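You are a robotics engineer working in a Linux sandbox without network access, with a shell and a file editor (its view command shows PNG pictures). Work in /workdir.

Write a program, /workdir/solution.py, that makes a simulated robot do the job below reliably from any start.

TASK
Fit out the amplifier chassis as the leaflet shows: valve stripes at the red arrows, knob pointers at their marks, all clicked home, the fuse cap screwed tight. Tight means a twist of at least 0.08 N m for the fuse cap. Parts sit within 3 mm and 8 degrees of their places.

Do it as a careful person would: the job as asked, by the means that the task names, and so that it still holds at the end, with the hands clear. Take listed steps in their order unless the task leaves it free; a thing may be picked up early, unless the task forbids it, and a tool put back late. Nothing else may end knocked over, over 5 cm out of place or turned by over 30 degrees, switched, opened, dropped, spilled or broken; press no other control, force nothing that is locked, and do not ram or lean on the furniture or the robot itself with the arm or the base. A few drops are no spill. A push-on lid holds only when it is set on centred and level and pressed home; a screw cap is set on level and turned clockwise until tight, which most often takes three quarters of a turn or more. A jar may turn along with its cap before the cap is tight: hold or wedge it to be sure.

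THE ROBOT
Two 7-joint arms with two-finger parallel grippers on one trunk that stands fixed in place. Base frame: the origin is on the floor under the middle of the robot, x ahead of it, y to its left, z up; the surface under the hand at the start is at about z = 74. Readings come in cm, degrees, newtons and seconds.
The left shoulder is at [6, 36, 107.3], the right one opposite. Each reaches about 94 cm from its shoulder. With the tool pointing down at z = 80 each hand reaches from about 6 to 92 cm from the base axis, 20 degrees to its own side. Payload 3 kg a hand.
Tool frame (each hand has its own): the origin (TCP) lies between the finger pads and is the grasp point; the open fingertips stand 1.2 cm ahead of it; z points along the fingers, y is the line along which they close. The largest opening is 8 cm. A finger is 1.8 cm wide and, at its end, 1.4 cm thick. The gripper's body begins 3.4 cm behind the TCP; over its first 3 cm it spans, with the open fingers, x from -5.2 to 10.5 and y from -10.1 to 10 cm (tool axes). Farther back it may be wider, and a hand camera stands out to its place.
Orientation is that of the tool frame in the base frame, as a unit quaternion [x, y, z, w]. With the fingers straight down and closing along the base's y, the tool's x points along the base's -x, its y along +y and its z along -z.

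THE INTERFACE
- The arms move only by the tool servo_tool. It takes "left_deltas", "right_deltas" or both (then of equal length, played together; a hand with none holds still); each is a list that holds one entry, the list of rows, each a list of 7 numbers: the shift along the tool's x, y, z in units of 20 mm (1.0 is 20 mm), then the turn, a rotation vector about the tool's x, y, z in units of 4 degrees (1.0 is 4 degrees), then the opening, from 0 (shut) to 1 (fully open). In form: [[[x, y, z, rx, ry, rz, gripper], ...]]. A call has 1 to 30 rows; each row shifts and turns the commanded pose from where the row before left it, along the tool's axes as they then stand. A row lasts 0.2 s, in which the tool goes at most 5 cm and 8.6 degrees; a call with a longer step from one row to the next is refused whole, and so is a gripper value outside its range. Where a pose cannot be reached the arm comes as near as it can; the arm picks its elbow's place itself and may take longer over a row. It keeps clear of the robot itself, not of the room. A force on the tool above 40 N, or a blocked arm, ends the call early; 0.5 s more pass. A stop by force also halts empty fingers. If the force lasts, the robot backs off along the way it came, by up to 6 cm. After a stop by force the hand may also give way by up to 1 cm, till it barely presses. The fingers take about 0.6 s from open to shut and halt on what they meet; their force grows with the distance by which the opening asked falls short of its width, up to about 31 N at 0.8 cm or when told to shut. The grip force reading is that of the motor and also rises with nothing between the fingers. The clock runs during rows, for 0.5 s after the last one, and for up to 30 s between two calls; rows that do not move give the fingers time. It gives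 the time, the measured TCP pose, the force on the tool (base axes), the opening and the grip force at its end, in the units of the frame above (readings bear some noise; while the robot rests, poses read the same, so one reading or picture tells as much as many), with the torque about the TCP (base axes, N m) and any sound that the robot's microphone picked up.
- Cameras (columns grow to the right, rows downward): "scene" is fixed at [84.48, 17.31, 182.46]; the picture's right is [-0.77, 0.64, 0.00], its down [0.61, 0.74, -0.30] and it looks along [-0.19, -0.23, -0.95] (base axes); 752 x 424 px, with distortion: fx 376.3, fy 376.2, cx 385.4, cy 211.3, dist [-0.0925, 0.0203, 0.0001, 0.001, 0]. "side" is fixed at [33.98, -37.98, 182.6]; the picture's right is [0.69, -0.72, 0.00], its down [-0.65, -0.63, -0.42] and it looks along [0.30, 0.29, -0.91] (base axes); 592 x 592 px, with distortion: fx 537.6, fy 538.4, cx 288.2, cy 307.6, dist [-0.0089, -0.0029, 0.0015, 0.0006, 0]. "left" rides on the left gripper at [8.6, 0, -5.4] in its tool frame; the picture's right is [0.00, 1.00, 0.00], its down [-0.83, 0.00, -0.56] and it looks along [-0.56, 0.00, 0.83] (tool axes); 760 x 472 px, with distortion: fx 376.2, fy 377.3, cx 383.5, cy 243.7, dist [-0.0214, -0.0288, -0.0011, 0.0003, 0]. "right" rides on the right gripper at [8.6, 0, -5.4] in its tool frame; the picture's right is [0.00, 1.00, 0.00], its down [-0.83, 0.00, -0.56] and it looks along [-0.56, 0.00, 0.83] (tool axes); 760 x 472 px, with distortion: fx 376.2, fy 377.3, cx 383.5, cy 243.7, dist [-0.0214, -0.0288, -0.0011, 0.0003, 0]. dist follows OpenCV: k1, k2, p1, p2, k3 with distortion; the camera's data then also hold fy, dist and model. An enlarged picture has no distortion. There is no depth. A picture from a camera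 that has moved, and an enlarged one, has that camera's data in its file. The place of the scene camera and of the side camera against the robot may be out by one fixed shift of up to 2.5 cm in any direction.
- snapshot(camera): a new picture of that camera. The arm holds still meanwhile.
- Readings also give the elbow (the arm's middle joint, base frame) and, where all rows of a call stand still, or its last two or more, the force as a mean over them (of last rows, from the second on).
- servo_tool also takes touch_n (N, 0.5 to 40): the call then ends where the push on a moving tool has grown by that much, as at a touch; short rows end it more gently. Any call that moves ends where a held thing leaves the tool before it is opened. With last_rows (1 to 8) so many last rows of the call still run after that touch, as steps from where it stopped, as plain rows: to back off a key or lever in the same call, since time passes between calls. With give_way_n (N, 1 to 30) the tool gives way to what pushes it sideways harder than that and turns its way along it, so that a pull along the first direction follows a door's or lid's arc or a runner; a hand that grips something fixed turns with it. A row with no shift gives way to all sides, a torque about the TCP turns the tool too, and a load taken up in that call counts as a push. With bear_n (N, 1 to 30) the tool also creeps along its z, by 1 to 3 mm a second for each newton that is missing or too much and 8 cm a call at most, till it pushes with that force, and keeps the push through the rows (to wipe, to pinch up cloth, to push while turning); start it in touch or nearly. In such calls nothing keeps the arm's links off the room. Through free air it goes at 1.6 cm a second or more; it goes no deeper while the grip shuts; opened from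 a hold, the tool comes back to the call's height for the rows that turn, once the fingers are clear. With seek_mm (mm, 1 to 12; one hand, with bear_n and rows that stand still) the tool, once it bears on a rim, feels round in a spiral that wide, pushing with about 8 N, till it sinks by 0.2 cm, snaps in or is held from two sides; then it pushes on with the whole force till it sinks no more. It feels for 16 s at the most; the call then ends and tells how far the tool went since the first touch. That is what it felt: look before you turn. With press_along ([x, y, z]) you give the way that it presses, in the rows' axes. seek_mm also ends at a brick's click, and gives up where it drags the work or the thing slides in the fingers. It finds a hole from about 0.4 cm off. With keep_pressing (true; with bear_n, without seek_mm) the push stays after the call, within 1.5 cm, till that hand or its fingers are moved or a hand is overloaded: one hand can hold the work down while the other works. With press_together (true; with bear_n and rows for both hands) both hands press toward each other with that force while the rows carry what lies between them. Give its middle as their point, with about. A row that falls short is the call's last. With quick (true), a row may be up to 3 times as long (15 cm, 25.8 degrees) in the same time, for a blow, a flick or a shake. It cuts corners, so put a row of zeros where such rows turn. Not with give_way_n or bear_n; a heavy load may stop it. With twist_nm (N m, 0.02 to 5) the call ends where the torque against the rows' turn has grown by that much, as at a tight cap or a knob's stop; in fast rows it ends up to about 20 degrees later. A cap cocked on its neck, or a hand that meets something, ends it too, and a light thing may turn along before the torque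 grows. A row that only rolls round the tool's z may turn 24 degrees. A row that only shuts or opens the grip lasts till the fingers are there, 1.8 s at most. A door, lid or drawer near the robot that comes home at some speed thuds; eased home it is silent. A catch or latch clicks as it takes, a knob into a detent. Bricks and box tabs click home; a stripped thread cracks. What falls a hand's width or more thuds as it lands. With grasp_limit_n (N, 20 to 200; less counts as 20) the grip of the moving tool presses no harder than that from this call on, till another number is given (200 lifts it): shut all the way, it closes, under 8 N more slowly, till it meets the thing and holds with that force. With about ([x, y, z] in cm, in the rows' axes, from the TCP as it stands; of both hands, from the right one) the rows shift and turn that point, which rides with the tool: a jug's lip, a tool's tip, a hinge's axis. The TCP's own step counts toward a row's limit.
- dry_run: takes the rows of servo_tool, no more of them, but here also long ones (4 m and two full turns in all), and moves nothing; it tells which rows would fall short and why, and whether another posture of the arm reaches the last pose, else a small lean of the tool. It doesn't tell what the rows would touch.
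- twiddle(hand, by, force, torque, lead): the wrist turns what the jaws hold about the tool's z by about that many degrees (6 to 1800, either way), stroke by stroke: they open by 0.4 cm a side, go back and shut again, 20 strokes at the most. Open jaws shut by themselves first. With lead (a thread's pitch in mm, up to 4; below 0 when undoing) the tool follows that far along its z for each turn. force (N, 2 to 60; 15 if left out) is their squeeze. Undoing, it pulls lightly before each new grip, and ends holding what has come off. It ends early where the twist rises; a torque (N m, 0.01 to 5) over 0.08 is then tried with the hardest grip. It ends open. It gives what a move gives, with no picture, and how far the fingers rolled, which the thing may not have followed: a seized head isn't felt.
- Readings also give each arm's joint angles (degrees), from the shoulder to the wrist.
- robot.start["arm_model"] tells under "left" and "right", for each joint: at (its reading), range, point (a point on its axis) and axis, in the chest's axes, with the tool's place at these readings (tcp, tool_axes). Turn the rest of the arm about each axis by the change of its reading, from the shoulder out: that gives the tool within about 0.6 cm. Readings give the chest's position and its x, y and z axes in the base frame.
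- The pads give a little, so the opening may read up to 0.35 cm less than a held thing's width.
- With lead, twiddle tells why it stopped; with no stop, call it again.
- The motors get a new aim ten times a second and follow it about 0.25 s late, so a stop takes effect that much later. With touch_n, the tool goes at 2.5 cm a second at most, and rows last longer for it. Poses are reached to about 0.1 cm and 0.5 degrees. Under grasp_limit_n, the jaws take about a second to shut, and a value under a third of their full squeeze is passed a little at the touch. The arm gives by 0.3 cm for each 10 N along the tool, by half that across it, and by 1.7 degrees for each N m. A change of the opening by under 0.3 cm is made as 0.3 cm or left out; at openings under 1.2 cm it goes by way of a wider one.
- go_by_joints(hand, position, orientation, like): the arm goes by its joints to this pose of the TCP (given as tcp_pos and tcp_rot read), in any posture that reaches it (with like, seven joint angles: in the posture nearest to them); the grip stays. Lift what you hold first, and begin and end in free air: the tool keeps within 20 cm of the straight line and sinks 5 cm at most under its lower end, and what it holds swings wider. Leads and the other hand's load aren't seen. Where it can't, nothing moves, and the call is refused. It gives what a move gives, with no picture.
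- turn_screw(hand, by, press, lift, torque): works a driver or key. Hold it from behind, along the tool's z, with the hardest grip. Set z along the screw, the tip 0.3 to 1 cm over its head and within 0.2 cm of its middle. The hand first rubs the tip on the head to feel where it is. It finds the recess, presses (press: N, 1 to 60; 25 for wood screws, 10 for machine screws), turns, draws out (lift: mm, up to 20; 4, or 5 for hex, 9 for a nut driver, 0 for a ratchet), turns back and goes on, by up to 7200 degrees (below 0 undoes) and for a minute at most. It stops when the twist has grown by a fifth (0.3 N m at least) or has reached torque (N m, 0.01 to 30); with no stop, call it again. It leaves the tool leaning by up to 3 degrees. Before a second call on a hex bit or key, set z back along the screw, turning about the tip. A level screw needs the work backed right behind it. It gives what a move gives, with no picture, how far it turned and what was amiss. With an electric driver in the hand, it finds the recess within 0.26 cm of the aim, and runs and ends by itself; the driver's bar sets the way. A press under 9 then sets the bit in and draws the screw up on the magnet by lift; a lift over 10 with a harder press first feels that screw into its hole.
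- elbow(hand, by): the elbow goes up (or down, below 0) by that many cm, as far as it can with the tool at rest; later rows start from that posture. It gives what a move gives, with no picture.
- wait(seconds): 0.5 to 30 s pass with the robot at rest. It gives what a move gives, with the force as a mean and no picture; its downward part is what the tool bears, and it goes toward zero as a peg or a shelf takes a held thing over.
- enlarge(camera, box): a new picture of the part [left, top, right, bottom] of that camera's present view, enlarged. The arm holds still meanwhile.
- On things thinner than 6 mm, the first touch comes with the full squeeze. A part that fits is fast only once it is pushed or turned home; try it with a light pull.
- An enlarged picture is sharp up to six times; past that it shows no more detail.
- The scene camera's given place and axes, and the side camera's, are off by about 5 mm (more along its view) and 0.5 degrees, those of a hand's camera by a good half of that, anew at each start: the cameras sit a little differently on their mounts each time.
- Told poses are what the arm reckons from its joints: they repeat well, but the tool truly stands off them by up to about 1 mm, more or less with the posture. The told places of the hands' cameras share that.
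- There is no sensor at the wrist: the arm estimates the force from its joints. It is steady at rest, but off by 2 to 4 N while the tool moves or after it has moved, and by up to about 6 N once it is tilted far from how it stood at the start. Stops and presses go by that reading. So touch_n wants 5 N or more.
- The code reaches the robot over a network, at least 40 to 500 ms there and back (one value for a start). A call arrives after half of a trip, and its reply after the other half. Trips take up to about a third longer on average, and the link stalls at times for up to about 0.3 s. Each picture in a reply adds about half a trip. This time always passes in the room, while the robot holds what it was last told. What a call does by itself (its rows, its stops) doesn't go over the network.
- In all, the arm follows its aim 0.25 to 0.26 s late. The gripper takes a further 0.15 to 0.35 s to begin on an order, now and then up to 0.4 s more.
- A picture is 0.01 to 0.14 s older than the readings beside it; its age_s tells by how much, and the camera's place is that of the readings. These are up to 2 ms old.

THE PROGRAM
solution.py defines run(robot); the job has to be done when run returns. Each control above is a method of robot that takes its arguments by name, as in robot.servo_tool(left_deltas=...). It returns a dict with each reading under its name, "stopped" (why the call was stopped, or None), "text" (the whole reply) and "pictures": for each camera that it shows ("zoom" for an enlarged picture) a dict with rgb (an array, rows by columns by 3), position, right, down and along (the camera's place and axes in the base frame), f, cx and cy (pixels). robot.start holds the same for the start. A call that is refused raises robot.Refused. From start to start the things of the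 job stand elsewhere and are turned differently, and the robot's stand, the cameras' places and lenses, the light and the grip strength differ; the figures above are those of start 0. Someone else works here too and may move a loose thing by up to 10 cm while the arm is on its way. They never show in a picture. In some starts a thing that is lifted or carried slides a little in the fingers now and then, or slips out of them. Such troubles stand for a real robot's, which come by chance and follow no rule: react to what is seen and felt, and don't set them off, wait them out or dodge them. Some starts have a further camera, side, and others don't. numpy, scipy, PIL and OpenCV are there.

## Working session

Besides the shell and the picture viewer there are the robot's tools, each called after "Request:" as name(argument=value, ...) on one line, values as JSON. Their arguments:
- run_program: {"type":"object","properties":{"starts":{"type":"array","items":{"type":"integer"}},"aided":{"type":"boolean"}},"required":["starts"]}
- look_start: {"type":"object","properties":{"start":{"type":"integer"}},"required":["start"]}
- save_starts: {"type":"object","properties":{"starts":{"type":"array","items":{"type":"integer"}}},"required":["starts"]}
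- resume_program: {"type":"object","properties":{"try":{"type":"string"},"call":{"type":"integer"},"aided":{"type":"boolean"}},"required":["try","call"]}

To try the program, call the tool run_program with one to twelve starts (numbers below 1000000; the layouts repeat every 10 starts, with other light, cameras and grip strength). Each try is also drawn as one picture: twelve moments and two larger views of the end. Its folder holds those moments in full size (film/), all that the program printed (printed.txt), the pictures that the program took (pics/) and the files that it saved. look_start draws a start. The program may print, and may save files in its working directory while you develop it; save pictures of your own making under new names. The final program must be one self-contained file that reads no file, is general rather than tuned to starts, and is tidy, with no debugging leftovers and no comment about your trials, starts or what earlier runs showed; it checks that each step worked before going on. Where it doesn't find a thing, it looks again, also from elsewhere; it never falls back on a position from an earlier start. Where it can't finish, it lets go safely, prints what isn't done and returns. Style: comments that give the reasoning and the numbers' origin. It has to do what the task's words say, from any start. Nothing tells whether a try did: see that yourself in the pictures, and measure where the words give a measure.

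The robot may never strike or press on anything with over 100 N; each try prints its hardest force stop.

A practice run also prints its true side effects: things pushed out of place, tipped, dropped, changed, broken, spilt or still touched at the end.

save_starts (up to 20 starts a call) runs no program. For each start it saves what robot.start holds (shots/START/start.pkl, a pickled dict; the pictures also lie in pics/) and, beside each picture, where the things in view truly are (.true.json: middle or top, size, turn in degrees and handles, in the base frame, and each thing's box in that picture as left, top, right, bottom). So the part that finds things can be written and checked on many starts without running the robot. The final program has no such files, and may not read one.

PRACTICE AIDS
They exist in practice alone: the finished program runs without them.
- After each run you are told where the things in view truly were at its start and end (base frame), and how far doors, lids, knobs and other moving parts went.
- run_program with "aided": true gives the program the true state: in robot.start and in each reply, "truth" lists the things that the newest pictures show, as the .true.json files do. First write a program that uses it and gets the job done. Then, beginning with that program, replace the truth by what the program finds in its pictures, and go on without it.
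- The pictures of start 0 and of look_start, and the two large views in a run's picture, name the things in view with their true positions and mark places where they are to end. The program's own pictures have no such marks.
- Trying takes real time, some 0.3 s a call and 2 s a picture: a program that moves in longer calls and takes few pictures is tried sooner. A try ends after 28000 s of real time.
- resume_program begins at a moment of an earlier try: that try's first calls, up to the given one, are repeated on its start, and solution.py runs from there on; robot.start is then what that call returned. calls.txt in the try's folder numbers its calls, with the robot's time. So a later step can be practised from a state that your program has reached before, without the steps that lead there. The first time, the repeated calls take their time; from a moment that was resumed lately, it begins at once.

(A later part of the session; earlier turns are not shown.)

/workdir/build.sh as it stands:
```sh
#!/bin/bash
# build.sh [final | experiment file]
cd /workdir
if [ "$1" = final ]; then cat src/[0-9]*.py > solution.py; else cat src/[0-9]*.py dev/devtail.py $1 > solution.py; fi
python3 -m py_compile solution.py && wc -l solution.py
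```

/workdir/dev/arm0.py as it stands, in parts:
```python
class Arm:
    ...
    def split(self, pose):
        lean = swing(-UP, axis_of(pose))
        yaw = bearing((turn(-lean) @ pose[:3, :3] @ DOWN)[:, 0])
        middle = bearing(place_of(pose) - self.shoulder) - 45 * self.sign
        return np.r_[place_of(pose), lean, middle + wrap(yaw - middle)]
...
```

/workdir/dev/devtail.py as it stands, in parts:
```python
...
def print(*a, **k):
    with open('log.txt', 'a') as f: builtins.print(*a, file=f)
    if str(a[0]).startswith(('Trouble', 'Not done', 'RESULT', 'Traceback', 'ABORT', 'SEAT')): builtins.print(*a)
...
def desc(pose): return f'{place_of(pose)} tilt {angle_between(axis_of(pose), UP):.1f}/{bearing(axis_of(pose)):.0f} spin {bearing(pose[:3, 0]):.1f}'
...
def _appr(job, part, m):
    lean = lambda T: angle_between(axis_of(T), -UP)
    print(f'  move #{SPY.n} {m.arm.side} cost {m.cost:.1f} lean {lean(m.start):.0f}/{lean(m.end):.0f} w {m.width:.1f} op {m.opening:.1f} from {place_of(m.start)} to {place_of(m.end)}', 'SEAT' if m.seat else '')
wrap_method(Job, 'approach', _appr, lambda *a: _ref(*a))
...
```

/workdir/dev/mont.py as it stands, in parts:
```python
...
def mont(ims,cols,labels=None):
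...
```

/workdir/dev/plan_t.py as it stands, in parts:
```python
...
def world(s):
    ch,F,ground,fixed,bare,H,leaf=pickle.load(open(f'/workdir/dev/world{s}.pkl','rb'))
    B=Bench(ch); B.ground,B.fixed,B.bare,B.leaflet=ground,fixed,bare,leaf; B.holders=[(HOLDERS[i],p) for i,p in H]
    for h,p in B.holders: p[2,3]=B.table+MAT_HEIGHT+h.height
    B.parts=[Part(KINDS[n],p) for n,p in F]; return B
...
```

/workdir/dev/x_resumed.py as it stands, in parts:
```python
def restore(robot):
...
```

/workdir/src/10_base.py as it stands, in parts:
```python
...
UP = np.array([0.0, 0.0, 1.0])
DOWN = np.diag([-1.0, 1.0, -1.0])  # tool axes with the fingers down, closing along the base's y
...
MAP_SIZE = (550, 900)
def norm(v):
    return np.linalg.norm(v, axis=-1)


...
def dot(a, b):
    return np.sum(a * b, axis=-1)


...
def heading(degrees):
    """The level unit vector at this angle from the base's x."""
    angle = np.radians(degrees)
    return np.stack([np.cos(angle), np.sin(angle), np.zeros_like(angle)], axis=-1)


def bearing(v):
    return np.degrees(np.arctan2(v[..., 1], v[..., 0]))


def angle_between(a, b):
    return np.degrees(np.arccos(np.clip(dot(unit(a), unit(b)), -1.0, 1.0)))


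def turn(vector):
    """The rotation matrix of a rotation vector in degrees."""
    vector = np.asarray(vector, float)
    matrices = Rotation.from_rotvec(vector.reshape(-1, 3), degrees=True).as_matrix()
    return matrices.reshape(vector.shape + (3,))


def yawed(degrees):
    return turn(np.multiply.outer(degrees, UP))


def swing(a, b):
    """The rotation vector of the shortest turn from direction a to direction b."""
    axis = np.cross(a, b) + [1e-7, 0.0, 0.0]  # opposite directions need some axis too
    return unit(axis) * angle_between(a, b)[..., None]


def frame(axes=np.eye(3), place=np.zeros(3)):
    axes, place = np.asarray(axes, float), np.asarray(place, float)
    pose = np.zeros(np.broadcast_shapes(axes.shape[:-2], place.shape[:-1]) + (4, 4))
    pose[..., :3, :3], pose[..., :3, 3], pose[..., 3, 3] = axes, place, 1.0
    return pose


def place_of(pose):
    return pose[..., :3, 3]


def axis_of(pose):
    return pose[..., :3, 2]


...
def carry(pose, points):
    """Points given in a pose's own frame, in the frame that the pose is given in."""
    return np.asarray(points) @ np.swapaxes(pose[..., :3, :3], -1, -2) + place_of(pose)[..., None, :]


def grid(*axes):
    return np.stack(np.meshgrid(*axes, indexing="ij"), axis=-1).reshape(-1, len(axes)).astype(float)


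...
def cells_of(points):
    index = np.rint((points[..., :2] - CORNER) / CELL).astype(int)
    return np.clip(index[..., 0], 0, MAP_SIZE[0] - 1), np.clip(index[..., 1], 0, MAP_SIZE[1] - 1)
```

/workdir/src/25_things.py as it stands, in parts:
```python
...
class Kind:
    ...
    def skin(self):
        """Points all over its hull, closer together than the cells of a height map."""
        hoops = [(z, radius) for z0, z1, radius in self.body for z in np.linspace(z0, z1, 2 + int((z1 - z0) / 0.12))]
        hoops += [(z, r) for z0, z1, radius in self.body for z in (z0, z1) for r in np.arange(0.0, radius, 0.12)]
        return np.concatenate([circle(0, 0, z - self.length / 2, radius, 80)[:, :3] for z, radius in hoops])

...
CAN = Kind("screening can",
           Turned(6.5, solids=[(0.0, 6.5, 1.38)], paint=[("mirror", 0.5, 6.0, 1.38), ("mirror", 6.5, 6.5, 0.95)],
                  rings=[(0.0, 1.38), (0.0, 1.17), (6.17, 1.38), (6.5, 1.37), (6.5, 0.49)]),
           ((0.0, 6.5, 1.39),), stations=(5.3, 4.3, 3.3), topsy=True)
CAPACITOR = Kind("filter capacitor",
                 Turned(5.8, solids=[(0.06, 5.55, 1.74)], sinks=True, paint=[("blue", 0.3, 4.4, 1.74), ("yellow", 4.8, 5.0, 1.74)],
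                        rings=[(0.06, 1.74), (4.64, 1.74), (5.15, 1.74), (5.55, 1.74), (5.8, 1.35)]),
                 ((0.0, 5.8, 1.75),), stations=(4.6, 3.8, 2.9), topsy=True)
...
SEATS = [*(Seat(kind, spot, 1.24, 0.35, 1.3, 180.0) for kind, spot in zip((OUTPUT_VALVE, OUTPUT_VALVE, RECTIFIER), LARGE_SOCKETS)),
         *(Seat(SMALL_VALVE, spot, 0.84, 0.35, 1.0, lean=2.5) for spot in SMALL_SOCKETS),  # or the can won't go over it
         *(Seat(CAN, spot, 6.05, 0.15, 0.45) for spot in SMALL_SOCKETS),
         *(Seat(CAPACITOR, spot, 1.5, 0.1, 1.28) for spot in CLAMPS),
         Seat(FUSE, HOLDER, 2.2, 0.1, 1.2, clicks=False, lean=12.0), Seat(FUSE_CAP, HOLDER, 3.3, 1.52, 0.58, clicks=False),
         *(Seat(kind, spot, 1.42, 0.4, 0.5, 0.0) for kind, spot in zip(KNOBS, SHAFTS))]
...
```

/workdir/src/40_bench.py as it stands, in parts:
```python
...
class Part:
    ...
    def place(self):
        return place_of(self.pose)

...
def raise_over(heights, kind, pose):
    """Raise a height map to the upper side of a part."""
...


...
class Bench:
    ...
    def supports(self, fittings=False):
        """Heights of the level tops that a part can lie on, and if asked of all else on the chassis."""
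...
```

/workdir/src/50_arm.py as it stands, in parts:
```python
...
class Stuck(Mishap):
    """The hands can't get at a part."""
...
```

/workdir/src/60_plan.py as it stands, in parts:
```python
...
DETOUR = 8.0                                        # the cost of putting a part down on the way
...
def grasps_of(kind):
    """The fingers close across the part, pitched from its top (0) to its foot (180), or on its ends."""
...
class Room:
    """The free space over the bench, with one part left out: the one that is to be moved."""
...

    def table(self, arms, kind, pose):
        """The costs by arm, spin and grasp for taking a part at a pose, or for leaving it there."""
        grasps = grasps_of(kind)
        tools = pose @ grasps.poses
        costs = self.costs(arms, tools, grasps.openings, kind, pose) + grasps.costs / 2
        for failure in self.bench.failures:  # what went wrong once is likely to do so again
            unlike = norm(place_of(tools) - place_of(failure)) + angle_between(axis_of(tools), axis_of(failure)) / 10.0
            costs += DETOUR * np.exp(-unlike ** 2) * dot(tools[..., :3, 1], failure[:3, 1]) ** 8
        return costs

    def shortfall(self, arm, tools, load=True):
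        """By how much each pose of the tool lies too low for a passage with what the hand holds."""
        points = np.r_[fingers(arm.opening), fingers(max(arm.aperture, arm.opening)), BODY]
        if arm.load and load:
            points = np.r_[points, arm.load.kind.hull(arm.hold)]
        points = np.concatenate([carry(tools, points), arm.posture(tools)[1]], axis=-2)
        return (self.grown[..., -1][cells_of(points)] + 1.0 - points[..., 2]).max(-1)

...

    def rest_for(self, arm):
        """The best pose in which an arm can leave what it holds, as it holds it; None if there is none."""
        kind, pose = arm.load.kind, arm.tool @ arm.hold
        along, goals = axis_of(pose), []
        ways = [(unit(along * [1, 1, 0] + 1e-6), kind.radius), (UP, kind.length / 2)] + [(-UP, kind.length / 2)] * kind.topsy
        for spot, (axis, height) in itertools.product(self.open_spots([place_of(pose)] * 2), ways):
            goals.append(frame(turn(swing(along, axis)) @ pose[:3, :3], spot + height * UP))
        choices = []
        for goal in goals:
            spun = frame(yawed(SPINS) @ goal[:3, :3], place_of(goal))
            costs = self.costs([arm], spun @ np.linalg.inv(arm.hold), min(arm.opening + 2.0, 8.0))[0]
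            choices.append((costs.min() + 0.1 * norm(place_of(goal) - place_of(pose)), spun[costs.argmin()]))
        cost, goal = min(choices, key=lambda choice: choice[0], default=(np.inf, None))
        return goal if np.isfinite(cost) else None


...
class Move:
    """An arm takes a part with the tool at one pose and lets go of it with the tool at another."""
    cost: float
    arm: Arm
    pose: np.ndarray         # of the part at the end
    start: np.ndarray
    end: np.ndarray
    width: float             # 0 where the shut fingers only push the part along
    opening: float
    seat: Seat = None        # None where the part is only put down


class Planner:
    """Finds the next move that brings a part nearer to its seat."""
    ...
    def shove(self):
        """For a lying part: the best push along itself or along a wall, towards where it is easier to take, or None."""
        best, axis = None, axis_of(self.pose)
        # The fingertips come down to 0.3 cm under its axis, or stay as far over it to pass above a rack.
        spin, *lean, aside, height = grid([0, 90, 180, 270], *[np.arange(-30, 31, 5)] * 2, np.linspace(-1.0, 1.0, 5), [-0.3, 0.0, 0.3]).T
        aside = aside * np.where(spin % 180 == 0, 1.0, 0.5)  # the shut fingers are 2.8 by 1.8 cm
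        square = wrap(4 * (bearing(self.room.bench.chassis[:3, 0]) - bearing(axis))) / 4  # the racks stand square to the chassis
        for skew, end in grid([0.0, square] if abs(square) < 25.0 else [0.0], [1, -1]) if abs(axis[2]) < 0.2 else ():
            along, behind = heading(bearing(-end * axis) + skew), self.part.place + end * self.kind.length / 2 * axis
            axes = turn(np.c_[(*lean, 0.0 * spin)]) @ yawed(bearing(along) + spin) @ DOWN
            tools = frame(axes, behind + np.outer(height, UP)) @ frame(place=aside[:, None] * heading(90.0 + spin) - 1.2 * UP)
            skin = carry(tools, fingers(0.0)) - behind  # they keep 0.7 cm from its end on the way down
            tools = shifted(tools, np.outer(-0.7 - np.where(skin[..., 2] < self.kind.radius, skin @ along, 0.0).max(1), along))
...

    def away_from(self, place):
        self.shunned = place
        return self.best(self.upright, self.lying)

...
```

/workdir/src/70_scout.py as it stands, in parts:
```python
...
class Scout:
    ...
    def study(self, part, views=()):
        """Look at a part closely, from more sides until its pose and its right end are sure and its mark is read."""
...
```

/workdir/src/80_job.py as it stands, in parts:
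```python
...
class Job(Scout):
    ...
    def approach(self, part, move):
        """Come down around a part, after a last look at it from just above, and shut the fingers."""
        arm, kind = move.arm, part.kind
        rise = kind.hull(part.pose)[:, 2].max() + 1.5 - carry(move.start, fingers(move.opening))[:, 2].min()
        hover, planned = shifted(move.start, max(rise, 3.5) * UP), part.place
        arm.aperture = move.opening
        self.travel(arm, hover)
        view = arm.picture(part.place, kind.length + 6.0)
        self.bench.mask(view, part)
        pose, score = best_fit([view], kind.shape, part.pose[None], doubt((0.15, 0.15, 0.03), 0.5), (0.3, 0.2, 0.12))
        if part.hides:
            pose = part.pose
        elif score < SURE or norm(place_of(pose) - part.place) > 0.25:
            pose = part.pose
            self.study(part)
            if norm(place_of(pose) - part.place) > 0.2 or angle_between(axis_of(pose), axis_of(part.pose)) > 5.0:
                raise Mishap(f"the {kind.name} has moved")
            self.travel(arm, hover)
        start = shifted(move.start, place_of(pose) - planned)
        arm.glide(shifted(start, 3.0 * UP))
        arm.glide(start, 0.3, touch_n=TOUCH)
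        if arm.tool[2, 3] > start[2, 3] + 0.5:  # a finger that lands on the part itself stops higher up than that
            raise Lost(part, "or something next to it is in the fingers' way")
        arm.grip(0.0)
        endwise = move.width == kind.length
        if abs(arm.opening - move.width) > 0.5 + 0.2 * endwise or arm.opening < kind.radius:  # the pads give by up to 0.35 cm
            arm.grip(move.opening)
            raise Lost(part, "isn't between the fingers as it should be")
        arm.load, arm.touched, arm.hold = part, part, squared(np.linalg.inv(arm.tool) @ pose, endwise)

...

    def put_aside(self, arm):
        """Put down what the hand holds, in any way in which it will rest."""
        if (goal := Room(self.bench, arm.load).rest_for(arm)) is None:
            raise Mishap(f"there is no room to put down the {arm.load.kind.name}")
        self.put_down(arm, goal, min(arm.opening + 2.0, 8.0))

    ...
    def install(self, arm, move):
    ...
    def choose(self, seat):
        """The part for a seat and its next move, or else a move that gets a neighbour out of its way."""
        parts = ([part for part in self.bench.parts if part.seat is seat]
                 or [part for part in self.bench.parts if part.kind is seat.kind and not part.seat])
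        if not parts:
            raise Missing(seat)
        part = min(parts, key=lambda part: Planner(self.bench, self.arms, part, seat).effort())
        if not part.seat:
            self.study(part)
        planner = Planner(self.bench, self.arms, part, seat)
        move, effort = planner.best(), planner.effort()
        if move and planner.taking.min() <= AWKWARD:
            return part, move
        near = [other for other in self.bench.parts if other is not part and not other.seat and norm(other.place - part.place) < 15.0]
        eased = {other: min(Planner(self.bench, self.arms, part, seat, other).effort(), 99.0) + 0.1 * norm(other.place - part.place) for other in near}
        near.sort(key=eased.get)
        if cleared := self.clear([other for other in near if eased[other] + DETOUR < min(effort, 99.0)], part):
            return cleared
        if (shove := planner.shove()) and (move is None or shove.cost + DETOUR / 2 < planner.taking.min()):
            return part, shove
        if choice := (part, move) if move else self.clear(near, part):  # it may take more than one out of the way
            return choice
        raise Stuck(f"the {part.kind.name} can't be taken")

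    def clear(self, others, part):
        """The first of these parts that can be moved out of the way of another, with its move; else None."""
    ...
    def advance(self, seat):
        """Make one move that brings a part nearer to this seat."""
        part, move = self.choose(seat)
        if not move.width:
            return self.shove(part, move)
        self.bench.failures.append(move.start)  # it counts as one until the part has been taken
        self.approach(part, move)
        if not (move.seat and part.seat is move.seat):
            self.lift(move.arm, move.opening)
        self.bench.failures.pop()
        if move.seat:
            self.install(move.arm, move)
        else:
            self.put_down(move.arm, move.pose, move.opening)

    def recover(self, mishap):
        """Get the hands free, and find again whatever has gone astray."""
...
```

```bash
cd /workdir && export OMP_NUM_THREADS=1 && cat > dev/mc3.py <<'EOF'
"""mc3.py a:b:step : parts toppled from their usual places, loose neighbours gone; can the hand take or push them?"""
import sys; A=sys.argv[1:]; sys.argv=sys.argv[:1]
exec(open('/workdir/dev/plan_t.py').read())
def case(seed):
    rng=np.random.default_rng(seed)
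    B=world(rng.choice(10)); c=place_of(B.chassis)
    k,origin,(r0,r1)=[(0,(8.5,23),(4,9)),(5,(-0.5,23),(3,9)),(8,(10,-23),(3,6.5)),(8,(10,-30),(3,6.5))][seed%4]
    seat=SEATS[k]; kind=seat.kind; B.parts=[]
    for s in SEATS[:k]: B.parts.append(Part(s.kind,s.pose(B.chassis),s,True))
    part=Part(kind,np.eye(4)); room=Room(B)
    for _ in range(100000):
        a=rng.uniform(0,360); p=c+[*origin,0]+rng.uniform(r0,r1)*heading(a); a+=rng.normal()*rng.choice([15,60])
        pose=frame(turn(swing(UP,heading(a))),[*p[:2],B.supports()[cells_of(p)]+kind.radius])
        pts=carry(pose,kind.skin[::7])
        if pose[2,3]<79 and not np.any(room.heights[cells_of(pts)]>pts[:,2]+0.06): break
    part.pose=pose; B.parts.append(part)
    return B,part,seat
def play(seed):
    B,part,seat=case(seed); job=Job(R); job.bench=B; t=time.time()
    line=f'{seed} {seat.kind.name} ch {place_of(B.chassis)[:2]} at {(part.place-place_of(B.chassis))[:2]} z {part.place[2]:.1f} dir {bearing(axis_of(part.pose)):.0f}:'
    P=Planner(B,job.arms,part,seat)
    if np.isfinite(P.taking.min()): line+=f' take {P.taking.min():.0f} ok'
    elif m:=P.shove(): line+=f' shove {m.cost:.0f} ok'
    else: line+=' STUCK'
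    print(line,f'[{time.time()-t:.0f}s]',flush=True)
if __name__=='__main__':
    for a in A:
        for seed in (range(*map(int,a.split(':'))) if ':' in a else [int(a)]): play(seed)
EOF
timeout 560 python3 dev/mc3.py 0:400 > /tmp/m3_0.txt 2>&1 & timeout 560 python3 dev/mc3.py 400:800 > /tmp/m3_1.txt 2>&1; wait; cat /tmp/m3_*.txt | wc -l; for k in output small screening; do echo $k $(cat /tmp/m3_*.txt | grep -c $k) shove $(cat /tmp/m3_*.txt | grep $k | grep -c shove) stuck $(cat /tmp/m3_*.txt | grep $k | grep -c STUCK); done; cat /tmp/m3_*.txt | grep -v " ok" | sort -k2,2 -k5,5 | cut -c1-160
```

```text
800
output 200 shove 2 stuck 0
small 200 shove 6 stuck 3
screening 400 shove 0 stuck 12
166 screening can ch [ 71.5 -11.1] at [ 12.7 -18.2] z 76.2 dir 37: STUCK [1s]
170 screening can ch [ 71.5 -10.9] at [ 12.5 -17.1] z 76.2 dir 72: STUCK [3s]
354 screening can ch [ 71.5 -10.9] at [ 11.8 -19.8] z 76.2 dir 19: STUCK [2s]
558 screening can ch [ 76.5 -11. ] at [ 12.6 -18.7] z 76.3 dir 39: STUCK [1s]
702 screening can ch [ 66.5 -11. ] at [ 11.8 -18.3] z 76.2 dir 38: STUCK [1s]
426 screening can ch [66.5 -1.1] at [ 11.8 -20.2] z 76.3 dir 27: STUCK [1s]
178 screening can ch [71.4  8.9] at [ 12.9 -22.1] z 76.2 dir 12: STUCK [2s]
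278 screening can ch [71.4  8.9] at [ 12.7 -20.1] z 76.2 dir 7: STUCK [2s]
466 screening can ch [71.4  8.9] at [ 14.  -17.9] z 76.2 dir 66: STUCK [3s]
26 screening can ch [71.5 -6.1] at [ 10.3 -19.8] z 76.2 dir 108: STUCK [3s]
470 screening can ch [71.5 -6.1] at [ 12.7 -20.6] z 76.2 dir 33: STUCK [1s]
530 screening can ch [71.5 -1.1] at [ 14.  -18.2] z 76.2 dir 91: STUCK [7s]
289 small valve ch [ 71.6 -10.9] at [ 4.1 19.4] z 75.8 dir -59: STUCK [1s]
585 small valve ch [ 66.5 -11. ] at [ 3.7 21.6] z 75.8 dir -81: STUCK [2s]
541 small valve ch [76.5 -1.1] at [ 3.5 21.4] z 75.8 dir 90: STUCK [2s]
```

```bash
cd /workdir && export OMP_NUM_THREADS=1 && python3 - <<'EOF'
s=open('src/60_plan.py').read()
s=s.replace("grid([0, 90, 180, 270], *[np.arange(-30, 31, 5)] * 2,","grid(np.arange(0, 360, 30), *[np.arange(-30, 31, 5)] * 2,")
open('src/60_plan.py','w').write(s)
EOF
python3 dev/mc3.py 166 170 354 558 702 426 178 278 > /tmp/a.txt & python3 dev/mc3.py 466 26 470 530 289 585 541; wait; cat /tmp/a.txt
cat > dev/mcshow.py <<'EOF'
import sys; S=sys.argv[1:]; sys.argv=sys.argv[:1]
exec(open('/workdir/dev/mc3.py').read())
ims=[]
for s in S:
    B,part,seat=case(int(s)); H=Room(B,part).heights; own=np.zeros(MAP_SIZE,np.float32); raise_over(own,part.kind,part.pose)
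    im=cv2.applyColorMap((255*np.clip((H-74)/16,0,1)**0.5).astype(np.uint8),cv2.COLORMAP_VIRIDIS); im[own>0]=(0,0,255)
    i,j=cells_of(part.place); im=np.pad(im,((75,75),(75,75),(0,0)))[i:i+150,j:j+150][::-1,::-1]
    ims.append(cv2.resize(im,None,fx=2,fy=2,interpolation=cv2.INTER_NEAREST))
cv2.imwrite('/workdir/pics/a.png',mont(ims,min(5,len(ims)),S))
EOF
python3 dev/mcshow.py 166 170 354 558 702 426 178 278 466 26 470 530 289 585 541
```

```text
466 screening can ch [71.4  8.9] at [ 14.  -17.9] z 76.2 dir 66: STUCK [6s]
26 screening can ch [71.5 -6.1] at [ 10.3 -19.8] z 76.2 dir 108: STUCK [6s]
470 screening can ch [71.5 -6.1] at [ 12.7 -20.6] z 76.2 dir 33: STUCK [3s]
530 screening can ch [71.5 -1.1] at [ 14.  -18.2] z 76.2 dir 91: STUCK [11s]
289 small valve ch [ 71.6 -10.9] at [ 4.1 19.4] z 75.8 dir -59: STUCK [1s]
585 small valve ch [ 66.5 -11. ] at [ 3.7 21.6] z 75.8 dir -81: STUCK [4s]
541 small valve ch [76.5 -1.1] at [ 3.5 21.4] z 75.8 dir 90: STUCK [4s]
166 screening can ch [ 71.5 -11.1] at [ 12.7 -18.2] z 76.2 dir 37: STUCK [3s]
170 screening can ch [ 71.5 -10.9] at [ 12.5 -17.1] z 76.2 dir 72: STUCK [6s]
354 screening can ch [ 71.5 -10.9] at [ 11.8 -19.8] z 76.2 dir 19: STUCK [6s]
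558 screening can ch [ 76.5 -11. ] at [ 12.6 -18.7] z 76.3 dir 39: STUCK [3s]
702 screening can ch [ 66.5 -11. ] at [ 11.8 -18.3] z 76.2 dir 38: STUCK [3s]
426 screening can ch [66.5 -1.1] at [ 11.8 -20.2] z 76.3 dir 27: STUCK [3s]
178 screening can ch [71.4  8.9] at [ 12.9 -22.1] z 76.2 dir 12: STUCK [5s]
278 screening can ch [71.4  8.9] at [ 12.7 -20.1] z 76.2 dir 7: STUCK [4s]
```

View /workdir/pics/a.png

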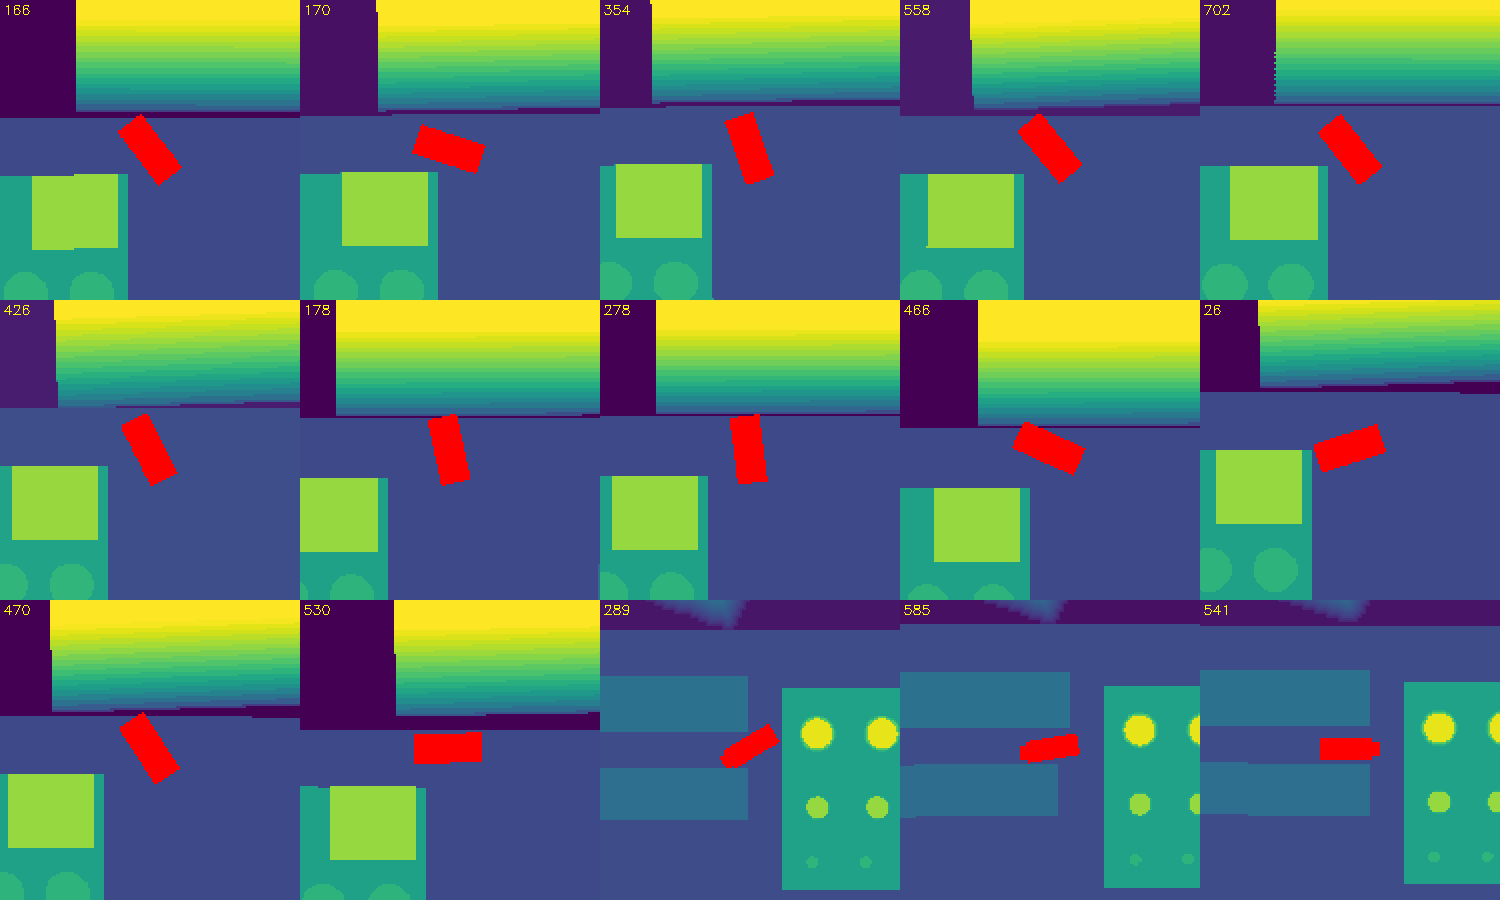

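```bash
cd /workdir && export OMP_NUM_THREADS=1 && python3 - <<'EOF'
s=open('src/60_plan.py').read()
s=s.replace("grid(np.arange(0, 360, 30), *[np.arange(-30, 31, 5)] * 2,","grid([0, 90, 180, 270], *[np.arange(-30, 31, 5)] * 2,")
open('src/60_plan.py','w').write(s)
EOF
cat > /tmp/t.py <<'EOF'
import sys; sys.argv=['x']
exec(open('/workdir/dev/mc3.py').read())
def askew(P,skews):
    kind=P.kind; axis=axis_of(P.pose)
    skew,spin,station,pitch,roll,dig=grid(skews,[0,180],np.linspace(-1,1,5),np.arange(-45,46,7.5),np.arange(-24,25,6),[0.3,0.8]).T
    cos,sin=np.abs(heading(skew)[:,:2]).T
    span=(2*kind.radius+1.8*sin)/cos
    play=kind.length/2-0.3-(kind.radius*sin+0.9)/cos
    axes=yawed(bearing(axis)+skew+spin)@turn(np.outer(roll,[1,0,0]))@turn(np.outer(pitch,[0,1,0]))@DOWN
    c,s=np.abs(heading(pitch)[:,:2]).T
    tools=frame(axes,P.part.place+np.outer(station*play,axis))@frame(place=np.outer(dig-1.2,UP))
    op=np.minimum(span+1.2,8)
    costs=P.room.costs(Job(R).arms,tools,op,kind,P.pose)+np.where(play>0,0,np.inf)+0.1*np.abs(skew)-2*dig
    a,k=np.unravel_index(costs.argmin(),costs.shape)
    return f'n {np.isfinite(costs).sum()} cost {costs.min():.1f} skew {skew[k]} st {station[k]*play[k]:.1f} pitch {pitch[k]} roll {roll[k]} dig {dig[k]} op {op[k]:.1f}' if np.isfinite(costs.min()) else None
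for seed in (166,170,354,558,702,426,178,278,466,26,470,530,289,585,541):
    B,part,seat=case(seed); P=Planner(B,Job(R).arms,part,seat)
    print(seed,*[askew(P,[-k,k]) for k in (15,25,35,42)],sep=' | ',flush=True)
EOF
python3 /tmp/t.py
```

```text
166 | None | None | None | n 2 cost 12.6 skew -42.0 st 0.2 pitch 0.0 roll 12.0 dig 0.3 op 6.6
170 | None | None | None | None
354 | None | n 8 cost 8.8 skew -25.0 st 1.3 pitch 0.0 roll 0.0 dig 0.8 op 5.1 | n 18 cost 7.6 skew -35.0 st 0.4 pitch 0.0 roll 12.0 dig 0.3 op 5.9 | n 3 cost 11.8 skew 42.0 st 0.0 pitch 37.5 roll 6.0 dig 0.3 op 6.6
558 | n 1 cost 10.1 skew 15.0 st -1.6 pitch 45.0 roll 0.0 dig 0.3 op 4.6 | n 2 cost 10.9 skew 25.0 st -1.3 pitch 37.5 roll 6.0 dig 0.3 op 5.1 | None | None
702 | n 1 cost 10.5 skew 15.0 st -1.6 pitch 45.0 roll -6.0 dig 0.3 op 4.6 | n 2 cost 10.8 skew 25.0 st -1.3 pitch 45.0 roll 0.0 dig 0.3 op 5.1 | n 2 cost 11.0 skew -35.0 st 0.4 pitch 15.0 roll 0.0 dig 0.3 op 5.9 | n 13 cost 7.9 skew -42.0 st -0.2 pitch 15.0 roll 6.0 dig 0.3 op 6.6
426 | None | n 18 cost 7.7 skew 25.0 st -1.3 pitch 37.5 roll 0.0 dig 0.3 op 5.1 | n 44 cost 5.1 skew -35.0 st 0.4 pitch 7.5 roll 0.0 dig 0.8 op 5.9 | n 33 cost 6.6 skew -42.0 st -0.5 pitch 7.5 roll 6.0 dig 0.3 op 6.6
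178 | n 3 cost 7.8 skew -15.0 st 1.6 pitch -7.5 roll 12.0 dig 0.3 op 4.6 | n 24 cost 6.1 skew -25.0 st 0.7 pitch -7.5 roll 6.0 dig 0.8 op 5.1 | n 45 cost 6.4 skew -35.0 st 0.0 pitch -7.5 roll 12.0 dig 0.3 op 5.9 | n 16 cost 7.3 skew -42.0 st -0.2 pitch 15.0 roll -6.0 dig 0.3 op 6.6
278 | n 2 cost 7.9 skew -15.0 st 1.6 pitch -7.5 roll 12.0 dig 0.3 op 4.6 | n 7 cost 8.2 skew -25.0 st -0.7 pitch 0.0 roll 12.0 dig 0.3 op 5.1 | n 3 cost 11.0 skew -35.0 st 0.9 pitch 15.0 roll -6.0 dig 0.3 op 5.9 | n 2 cost 11.7 skew -42.0 st -0.5 pitch 7.5 roll -6.0 dig 0.3 op 6.6
466 | None | None | None | None
26 | n 17 cost 5.0 skew 15.0 st -1.6 pitch 0.0 roll -12.0 dig 0.3 op 4.6 | n 28 cost 4.5 skew 25.0 st -1.3 pitch 0.0 roll -12.0 dig 0.3 op 5.1 | n 47 cost 4.9 skew 35.0 st -0.9 pitch 0.0 roll -6.0 dig 0.8 op 5.9 | n 49 cost 8.0 skew -42.0 st 0.5 pitch 37.5 roll 0.0 dig 0.3 op 6.6
470 | n 7 cost 7.0 skew 15.0 st -1.6 pitch 45.0 roll -6.0 dig 0.3 op 4.6 | n 12 cost 7.9 skew 25.0 st -1.3 pitch 45.0 roll 6.0 dig 0.3 op 5.1 | n 7 cost 9.2 skew -35.0 st 0.9 pitch 0.0 roll 12.0 dig 0.3 op 5.9 | n 31 cost 7.3 skew -42.0 st 0.2 pitch 0.0 roll 6.0 dig 0.8 op 6.6
530 | None | None | None | None
289 | None | None | None | None
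585 | None | None | None | None
541 | None | None | None | None
```

```bash
cd /workdir && export OMP_NUM_THREADS=1 && python3 - <<'EOF'
s=open('src/60_plan.py').read()
old=s[s.index("    def table(self, arms, kind, pose):"):s.index("    def shortfall")]
new='''    def misgivings(self, tools):
        """A cost for each pose of the tool that is like one at which a grasp went wrong, as it is likely to do so again."""
        costs = 0.0
        for failure in self.bench.failures:
            unlike = norm(place_of(tools) - place_of(failure)) + angle_between(axis_of(tools), axis_of(failure)) / 10.0
            costs += DETOUR * np.exp(-unlike ** 2) * dot(tools[..., :3, 1], failure[:3, 1]) ** 8
        return costs

    def table(self, arms, kind, pose):
        """The costs by arm, spin and grasp for taking a part at a pose, or for leaving it there."""
        grasps = grasps_of(kind)
        tools = pose @ grasps.poses
        return self.costs(arms, tools, grasps.openings, kind, pose) + grasps.costs / 2 + self.misgivings(tools)

'''
s=s.replace(old,new)
s=s.replace('''    def rest_for(self, arm):
        """The best pose in which an arm can leave what it holds, as it holds it; None if there is none."""''','''    def rest_for(self, arm, stand):
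        """The best pose in which an arm can lay down what it holds, or if allowed stand it up; None if there is none."""''')
s=s.replace("(UP, kind.length / 2)] + [(-UP, kind.length / 2)] * kind.topsy","(UP, kind.length / 2), (-UP, kind.length / 2)][:1 + stand * (1 + kind.topsy)]")
s=s.replace("    pose: np.ndarray         # of the part at the end\n","    pose: np.ndarray         # of the part at the end; None where it may be laid down anywhere\n")
s=s.replace('''    def away_from(self, place):''','''    def snatch(self):
        """For a lying part where the wide hand has no room across it: the best grasp askew, or None.  The pads then turn it."""
        (low, high, radius), axis = self.kind.body[-1], axis_of(self.pose)
        skew, spin, station, roll, pitch, bite = grid([-42, -35, -25, -15, 15, 25, 35, 42], [0, 180], np.linspace(-1.0, 1.0, 5),
                                                      np.arange(-18, 19, 6), np.arange(-45, 46, 7.5), [0.4, 0.9]).T
        cos, sin = np.abs(heading(skew)[:, :2]).T
        play = (high - low) / 2 - 0.3 - (radius * sin + 0.9) / cos  # the pads' edges meet it at least 0.3 cm from its ends
        openings = np.minimum((2 * radius + 1.8 * sin) / cos + 1.2, 8.0)
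        axes = yawed(bearing(axis) + skew + spin) @ turn(np.outer(roll, [1, 0, 0])) @ turn(np.outer(pitch, [0, 1, 0])) @ DOWN
        tools = frame(axes, self.part.place + np.outer(low / 2 + station * play, axis)) @ frame(place=np.outer(-bite, UP))
        costs = self.room.costs(self.arms, tools, openings, self.kind, self.pose) + self.room.misgivings(tools) + 0.1 * np.abs(skew) + 2.0 * bite
        costs[:, (play < 0.0) | (abs(axis[2]) > 0.2)] = np.inf
        arm, k = np.unravel_index(costs.argmin(), costs.shape)
        # Friction leaves it somewhat askew, and so wider than it is.
        return Move(costs.min(), self.arms[arm], None, tools[k], None, 2 * radius + 0.35, openings[k]) if np.isfinite(costs.min()) else None

    def away_from(self, place):''')
open('src/60_plan.py','w').write(s)
s=open('src/80_job.py').read()
s=s.replace("0.5 + 0.2 * endwise or","0.5 + 0.2 * (endwise or move.pose is None) or")
s=s.replace('''    def put_aside(self, arm):
        """Put down what the hand holds, in any way in which it will rest."""
        if (goal := Room(self.bench, arm.load).rest_for(arm)) is None:''','''    def put_aside(self, arm, stand=True):
        """Put down what the hand holds, in any way in which it will rest."""
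        if (goal := Room(self.bench, arm.load).rest_for(arm, stand)) is None:''')
s=s.replace('''            return choice
        raise Stuck(''','''            return choice
        if move := planner.snatch():
            return part, move
        raise Stuck(''')
s=s.replace('''            self.install(move.arm, move)
        else:''','''            self.install(move.arm, move)
        elif move.pose is None:
            self.put_aside(move.arm, stand=False)
        else:''')
open('src/80_job.py','w').write(s)
s=open('dev/devtail.py').read()
s=s.replace("lean {lean(m.start):.0f}/{lean(m.end):.0f} w {m.width:.1f} op {m.opening:.1f} from {place_of(m.start)} to {place_of(m.end)}'","lean {lean(m.start):.0f}/{lean(m.start if m.end is None else m.end):.0f} w {m.width:.1f} op {m.opening:.1f} from {place_of(m.start)} to {None if m.end is None else place_of(m.end)}'")
open('dev/devtail.py','w').write(s)
EOF
cat > dev/x_snatch.py <<'EOF'


def experiment(robot):
    job = restore(robot); b = job.bench
    def tell(what, place):
        r = robot.snapshot(camera='scene')
        t = min(r['truth'], key=lambda t: norm(place - t['centre']))
        builtins.print('##', what, t['name'], t['centre'], t.get('yaw'), t.get('tilt'))
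    _grid = grid
    def snatch(part, skews, rolls, pitches, bites):
        job.study(part); tell('before', part.place)
        planner = Planner(b, job.arms, part, next(s for s in SEATS if s.kind is part.kind))
        globals()['grid'] = lambda *a: _grid(skews, a[1], a[2], rolls, pitches, bites) if len(a) == 6 else _grid(*a)
        move = planner.snatch()
        globals()['grid'] = _grid
        builtins.print('  ', skews, rolls, pitches, bites, move and round(move.cost, 1))
        if not move: return
        job.choose = lambda seat: (part, move)
        _lift = job.lift
        def lift(arm, opening):
            builtins.print('   opening', arm.opening, 'of', move.opening, arm.reply[arm.side + '_ft_force']); Job.lift(job, arm, opening); builtins.print('   lifted', arm.opening)
        job.lift = lift
        job.advance(None)
        builtins.print('   thought', desc(part.pose)); job.study(part); builtins.print('   seen', desc(part.pose))
    can = next(p for p in b.parts if p.kind is CAN and p.tilt > 45)
    caps = [p for p in b.parts if p.kind is CAPACITOR and p.tilt > 45]
    for args in [(can, [-35, 35], [-12, 12], [-7.5, 0, 7.5], [0.9]),
                 (can, [-42, 42], [-6, 6], [-15, 15], [0.9]),
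                 (can, [-25, 25], [-6, 0, 6], [-45, 45], [0.9]),
                 (can, [-25, 25], [0], [0], [0.4]),
                 (caps[0], [-25, 25], [-6, 0, 6], np.arange(-45, 46, 7.5), [0.4, 0.9])]:
        try: snatch(*args)
        except Mishap as m:
            builtins.print('MISHAP', m); job.recover(m); can = min((p for p in b.parts if p.kind is CAN), key=lambda p: abs(p.tilt - 90))
EOF
python3 dev/mkresume.py 133 dev/s133_93.z dev/x_snatch.py && ./build.sh dev/x_resumed.py
```

```text
2319 solution.py
```

Request:
resume_program(try="043_start133", call=93, aided=true)

```text
start 133: the program ran to its end; ended at 244 s after 6 calls; force stops 0; side effects: none; picture: runs/046_start133/film.png
truly, at the start (base frame, cm): amplifier chassis middle [76.5, -1.0, 80.1], turned -90.0 degrees; glass fuse middle [76.0, -40.0, 76.4], turned -90.0 degrees; small valve middle [76.0, 36.0, 78.1], turned -90.0 degrees; screening can middle [80.9, -26.2, 76.2], turned -21.0 degrees; small valve middle [76.0, 29.0, 78.1], turned -90.0 degrees; screening can middle [86.5, -31.0, 78.0], turned -90.0 degrees; small valve middle [80.2, 24.5, 75.8], turned 89.0 degrees; screening can middle [86.5, -38.0, 78.0], turned -90.0 degrees; output valve middle [85.0, 29.0, 79.7], turned -65.0 degrees; output valve middle [89.8, 23.1, 76.3], turned -87.0 degrees; rectifier valve middle [85.0, 36.0, 78.9], turned -55.0 degrees; filter capacitor middle [73.3, -23.5, 76.5], turned 49.0 degrees; filter capacitor middle [67.4, -24.1, 76.5], turned -5.0 degrees; red pointer knob middle [68.9, -36.7, 75.7], turned 161.0 degrees; blue pointer knob middle [67.0, 22.0, 75.7], turned -115.0 degrees; green pointer knob middle [65.3, 39.3, 75.7], turned -107.0 degrees
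truly, at the end (base frame, cm): amplifier chassis middle [76.5, -1.0, 80.1], turned -90.0 degrees; glass fuse middle [76.0, -40.0, 76.4], turned -90.0 degrees; small valve middle [76.0, 36.0, 78.1], turned -90.0 degrees; screening can middle [80.9, -26.6, 76.1], turned -90.0 degrees; small valve middle [76.0, 29.0, 78.1], turned -90.0 degrees; screening can middle [86.5, -31.0, 78.0], turned -90.0 degrees; small valve middle [79.9, 24.5, 75.8], turned 179.0 degrees; screening can middle [86.5, -38.0, 78.0], turned -90.0 degrees; output valve middle [85.0, 29.0, 79.7], turned -65.0 degrees; output valve middle [89.5, 23.1, 76.3], turned -166.0 degrees; rectifier valve middle [85.0, 36.0, 78.9], turned -55.0 degrees; filter capacitor middle [73.3, -23.4, 76.6], turned 96.0 degrees; filter capacitor middle [67.5, -24.2, 76.6], turned -10.0 degrees; red pointer knob middle [68.9, -36.7, 75.7], turned 161.0 degrees; blue pointer knob middle [67.0, 22.0, 75.7], turned -115.0 degrees; green pointer knob middle [65.3, 39.3, 75.7], turned -107.0 degrees
## before screening can [80.9, -26.6, 76.1] -90.0 90
   [-35, 35] [-12, 12] [-7.5, 0, 7.5] [0.9] 9.4
Traceback (most recent call last):
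  File "solution.py", line 2265, in run
    try: (globals().get('experiment') or _run)(SPY)
         ~~~~~~~~~~~~~~~~~~~~~~~~~~~~~~~~~~~~~^^^^^
  File "solution.py", line 2317, in experiment
    try: snatch(*args)
         ~~~~~~^^^^^^^
  File "solution.py", line 2308, in snatch
    job.advance(None)
    ~~~~~~~~~~~^^^^^^
  File "solution.py", line 2171, in g
    if before: before(*a, **k)
               ~~~~~~^^^^^^^^^
  File "solution.py", line 2246, in dump_job
    open(f's{SPY.n:04d}_{SEATS.index(seat)}.z', 'wb').write(zlib.compress(pickle.dumps(st)))
                         ~~~~~~~~~~~^^^^^^
ValueError: None is not in list

RESULT ------------------ troubles 0 t=242 real=9 calls=6
```

```bash
cd /workdir && sed -i 's/job.advance(None)/job.advance(SEATS[6])/' dev/x_snatch.py && python3 dev/mkresume.py 133 dev/s133_93.z dev/x_snatch.py && ./build.sh dev/x_resumed.py
```

```text
2319 solution.py
```

Request:
resume_program(try="043_start133", call=93, aided=true)

```text
start 133: the program ran to its end; ended at 555 s after 119 calls; force stops 0; side effects: none; picture: runs/047_start133/film.png
truly, at the start (base frame, cm): amplifier chassis middle [76.5, -1.0, 80.1], turned -90.0 degrees; glass fuse middle [76.0, -40.0, 76.4], turned -90.0 degrees; small valve middle [76.0, 36.0, 78.1], turned -90.0 degrees; screening can middle [80.9, -26.2, 76.2], turned -21.0 degrees; small valve middle [76.0, 29.0, 78.1], turned -90.0 degrees; screening can middle [86.5, -31.0, 78.0], turned -90.0 degrees; small valve middle [80.2, 24.5, 75.8], turned 89.0 degrees; screening can middle [86.5, -38.0, 78.0], turned -90.0 degrees; output valve middle [85.0, 29.0, 79.7], turned -65.0 degrees; output valve middle [89.8, 23.1, 76.3], turned -87.0 degrees; rectifier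 valve middle [85.0, 36.0, 78.9], turned -55.0 degrees; filter capacitor middle [73.3, -23.5, 76.5], turned 49.0 degrees; filter capacitor middle [67.4, -24.1, 76.5], turned -5.0 degrees; red pointer knob middle [68.9, -36.7, 75.7], turned 161.0 degrees; blue pointer knob middle [67.0, 22.0, 75.7], turned -115.0 degrees; green pointer knob middle [65.3, 39.3, 75.7], turned -107.0 degrees
truly, at the end (base frame, cm): amplifier chassis middle [76.5, -1.0, 80.1], turned -90.0 degrees; glass fuse middle [76.0, -40.0, 76.4], turned -90.0 degrees; small valve middle [76.0, 36.0, 78.1], turned -90.0 degrees; screening can middle [50.4, -14.5, 75.3], turned 176.0 degrees; small valve middle [76.0, 29.0, 78.1], turned -90.0 degrees; screening can middle [86.5, -31.0, 78.0], turned -90.0 degrees; small valve middle [79.9, 24.5, 75.8], turned 179.0 degrees; screening can middle [86.5, -38.0, 78.0], turned -90.0 degrees; output valve middle [85.0, 29.0, 79.7], turned -65.0 degrees; output valve middle [89.5, 23.1, 76.3], turned -166.0 degrees; rectifier valve middle [85.0, 36.0, 78.9], turned -55.0 degrees; filter capacitor middle [70.7, -31.1, 76.6], turned -179.0 degrees; filter capacitor middle [67.5, -24.2, 76.6], turned -10.0 degrees; red pointer knob middle [68.9, -36.7, 75.7], turned 161.0 degrees; blue pointer knob middle [67.0, 22.0, 75.7], turned -115.0 degrees; green pointer knob middle [65.3, 39.3, 75.7], turned -107.0 degrees
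## before screening can [80.9, -26.6, 76.1] -90.0 90
   [-35, 35] [-12, 12] [-7.5, 0, 7.5] [0.9] 8.4
   opening 2.59 of 5.854126925534326 [-0.2, -1.5, -0.4]
   lifted 2.59
   thought [ 71.86 -31.19  76.55] tilt 89.7/-83 spin -178.8
   seen [ 71.71 -30.94  76.18] tilt 89.6/-85 spin 177.3
## before screening can [71.7, -31.0, 76.2] 4.0 90
   [-42, 42] [-6, 6] [-15, 15] [0.9] 7.6
   opening 2.62 of 6.561586268041837 [0.8, -0.3, 0.0]
   lifted 2.62
   thought [ 73.33 -30.98  76.41] tilt 89.9/-124 spin 145.6
   seen [ 73.24 -31.05  76.18] tilt 89.5/-123 spin 141.0
## before screening can [73.2, -31.1, 76.2] -34.0 90
   [-25, 25] [-6, 0, 6] [-45, 45] [0.9] 9.2
   opening 2.62 of 5.106744399394724 [-0.5, -1.3, -0.9]
   lifted 2.62
   thought [ 50.86 -14.63  75.35] tilt 90.2/102 spin 14.0
   seen [ 50.83 -14.55  75.31] tilt 90.0/101 spin 11.3
## before screening can [50.9, -14.7, 75.3] -169.0 90
   [-25, 25] [0] [0] [0.4] 3.6
   opening 2.59 of 5.106744399394724 [-1.1, 0.2, 1.1]
   lifted 2.59
   thought [ 50.33 -14.36  75.41] tilt 90.2/86 spin -1.5
   seen [ 50.34 -14.39  75.33] tilt 89.6/86 spin -9.0
## before filter capacitor [73.3, -23.4, 76.6] 96.0 90
   [-25, 25] [-6, 0, 6] [-45.  -37.5 -30.  -22.5 -15.   -7.5   0.    7.5  15.   22.5  30.   37.5  45. ] [0.4, 0.9] 7.2
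   opening 3.35 of 5.901176501047718 [0.8, -0.9, -0.3]
   lifted 3.35
   thought [ 71.24 -31.16  76.65] tilt 89.9/-88 spin 172.6
   seen [ 70.65 -31.08  76.56] tilt 89.9/-89 spin 175.4
RESULT ------------------ troubles 0 t=555 real=195 calls=119
```

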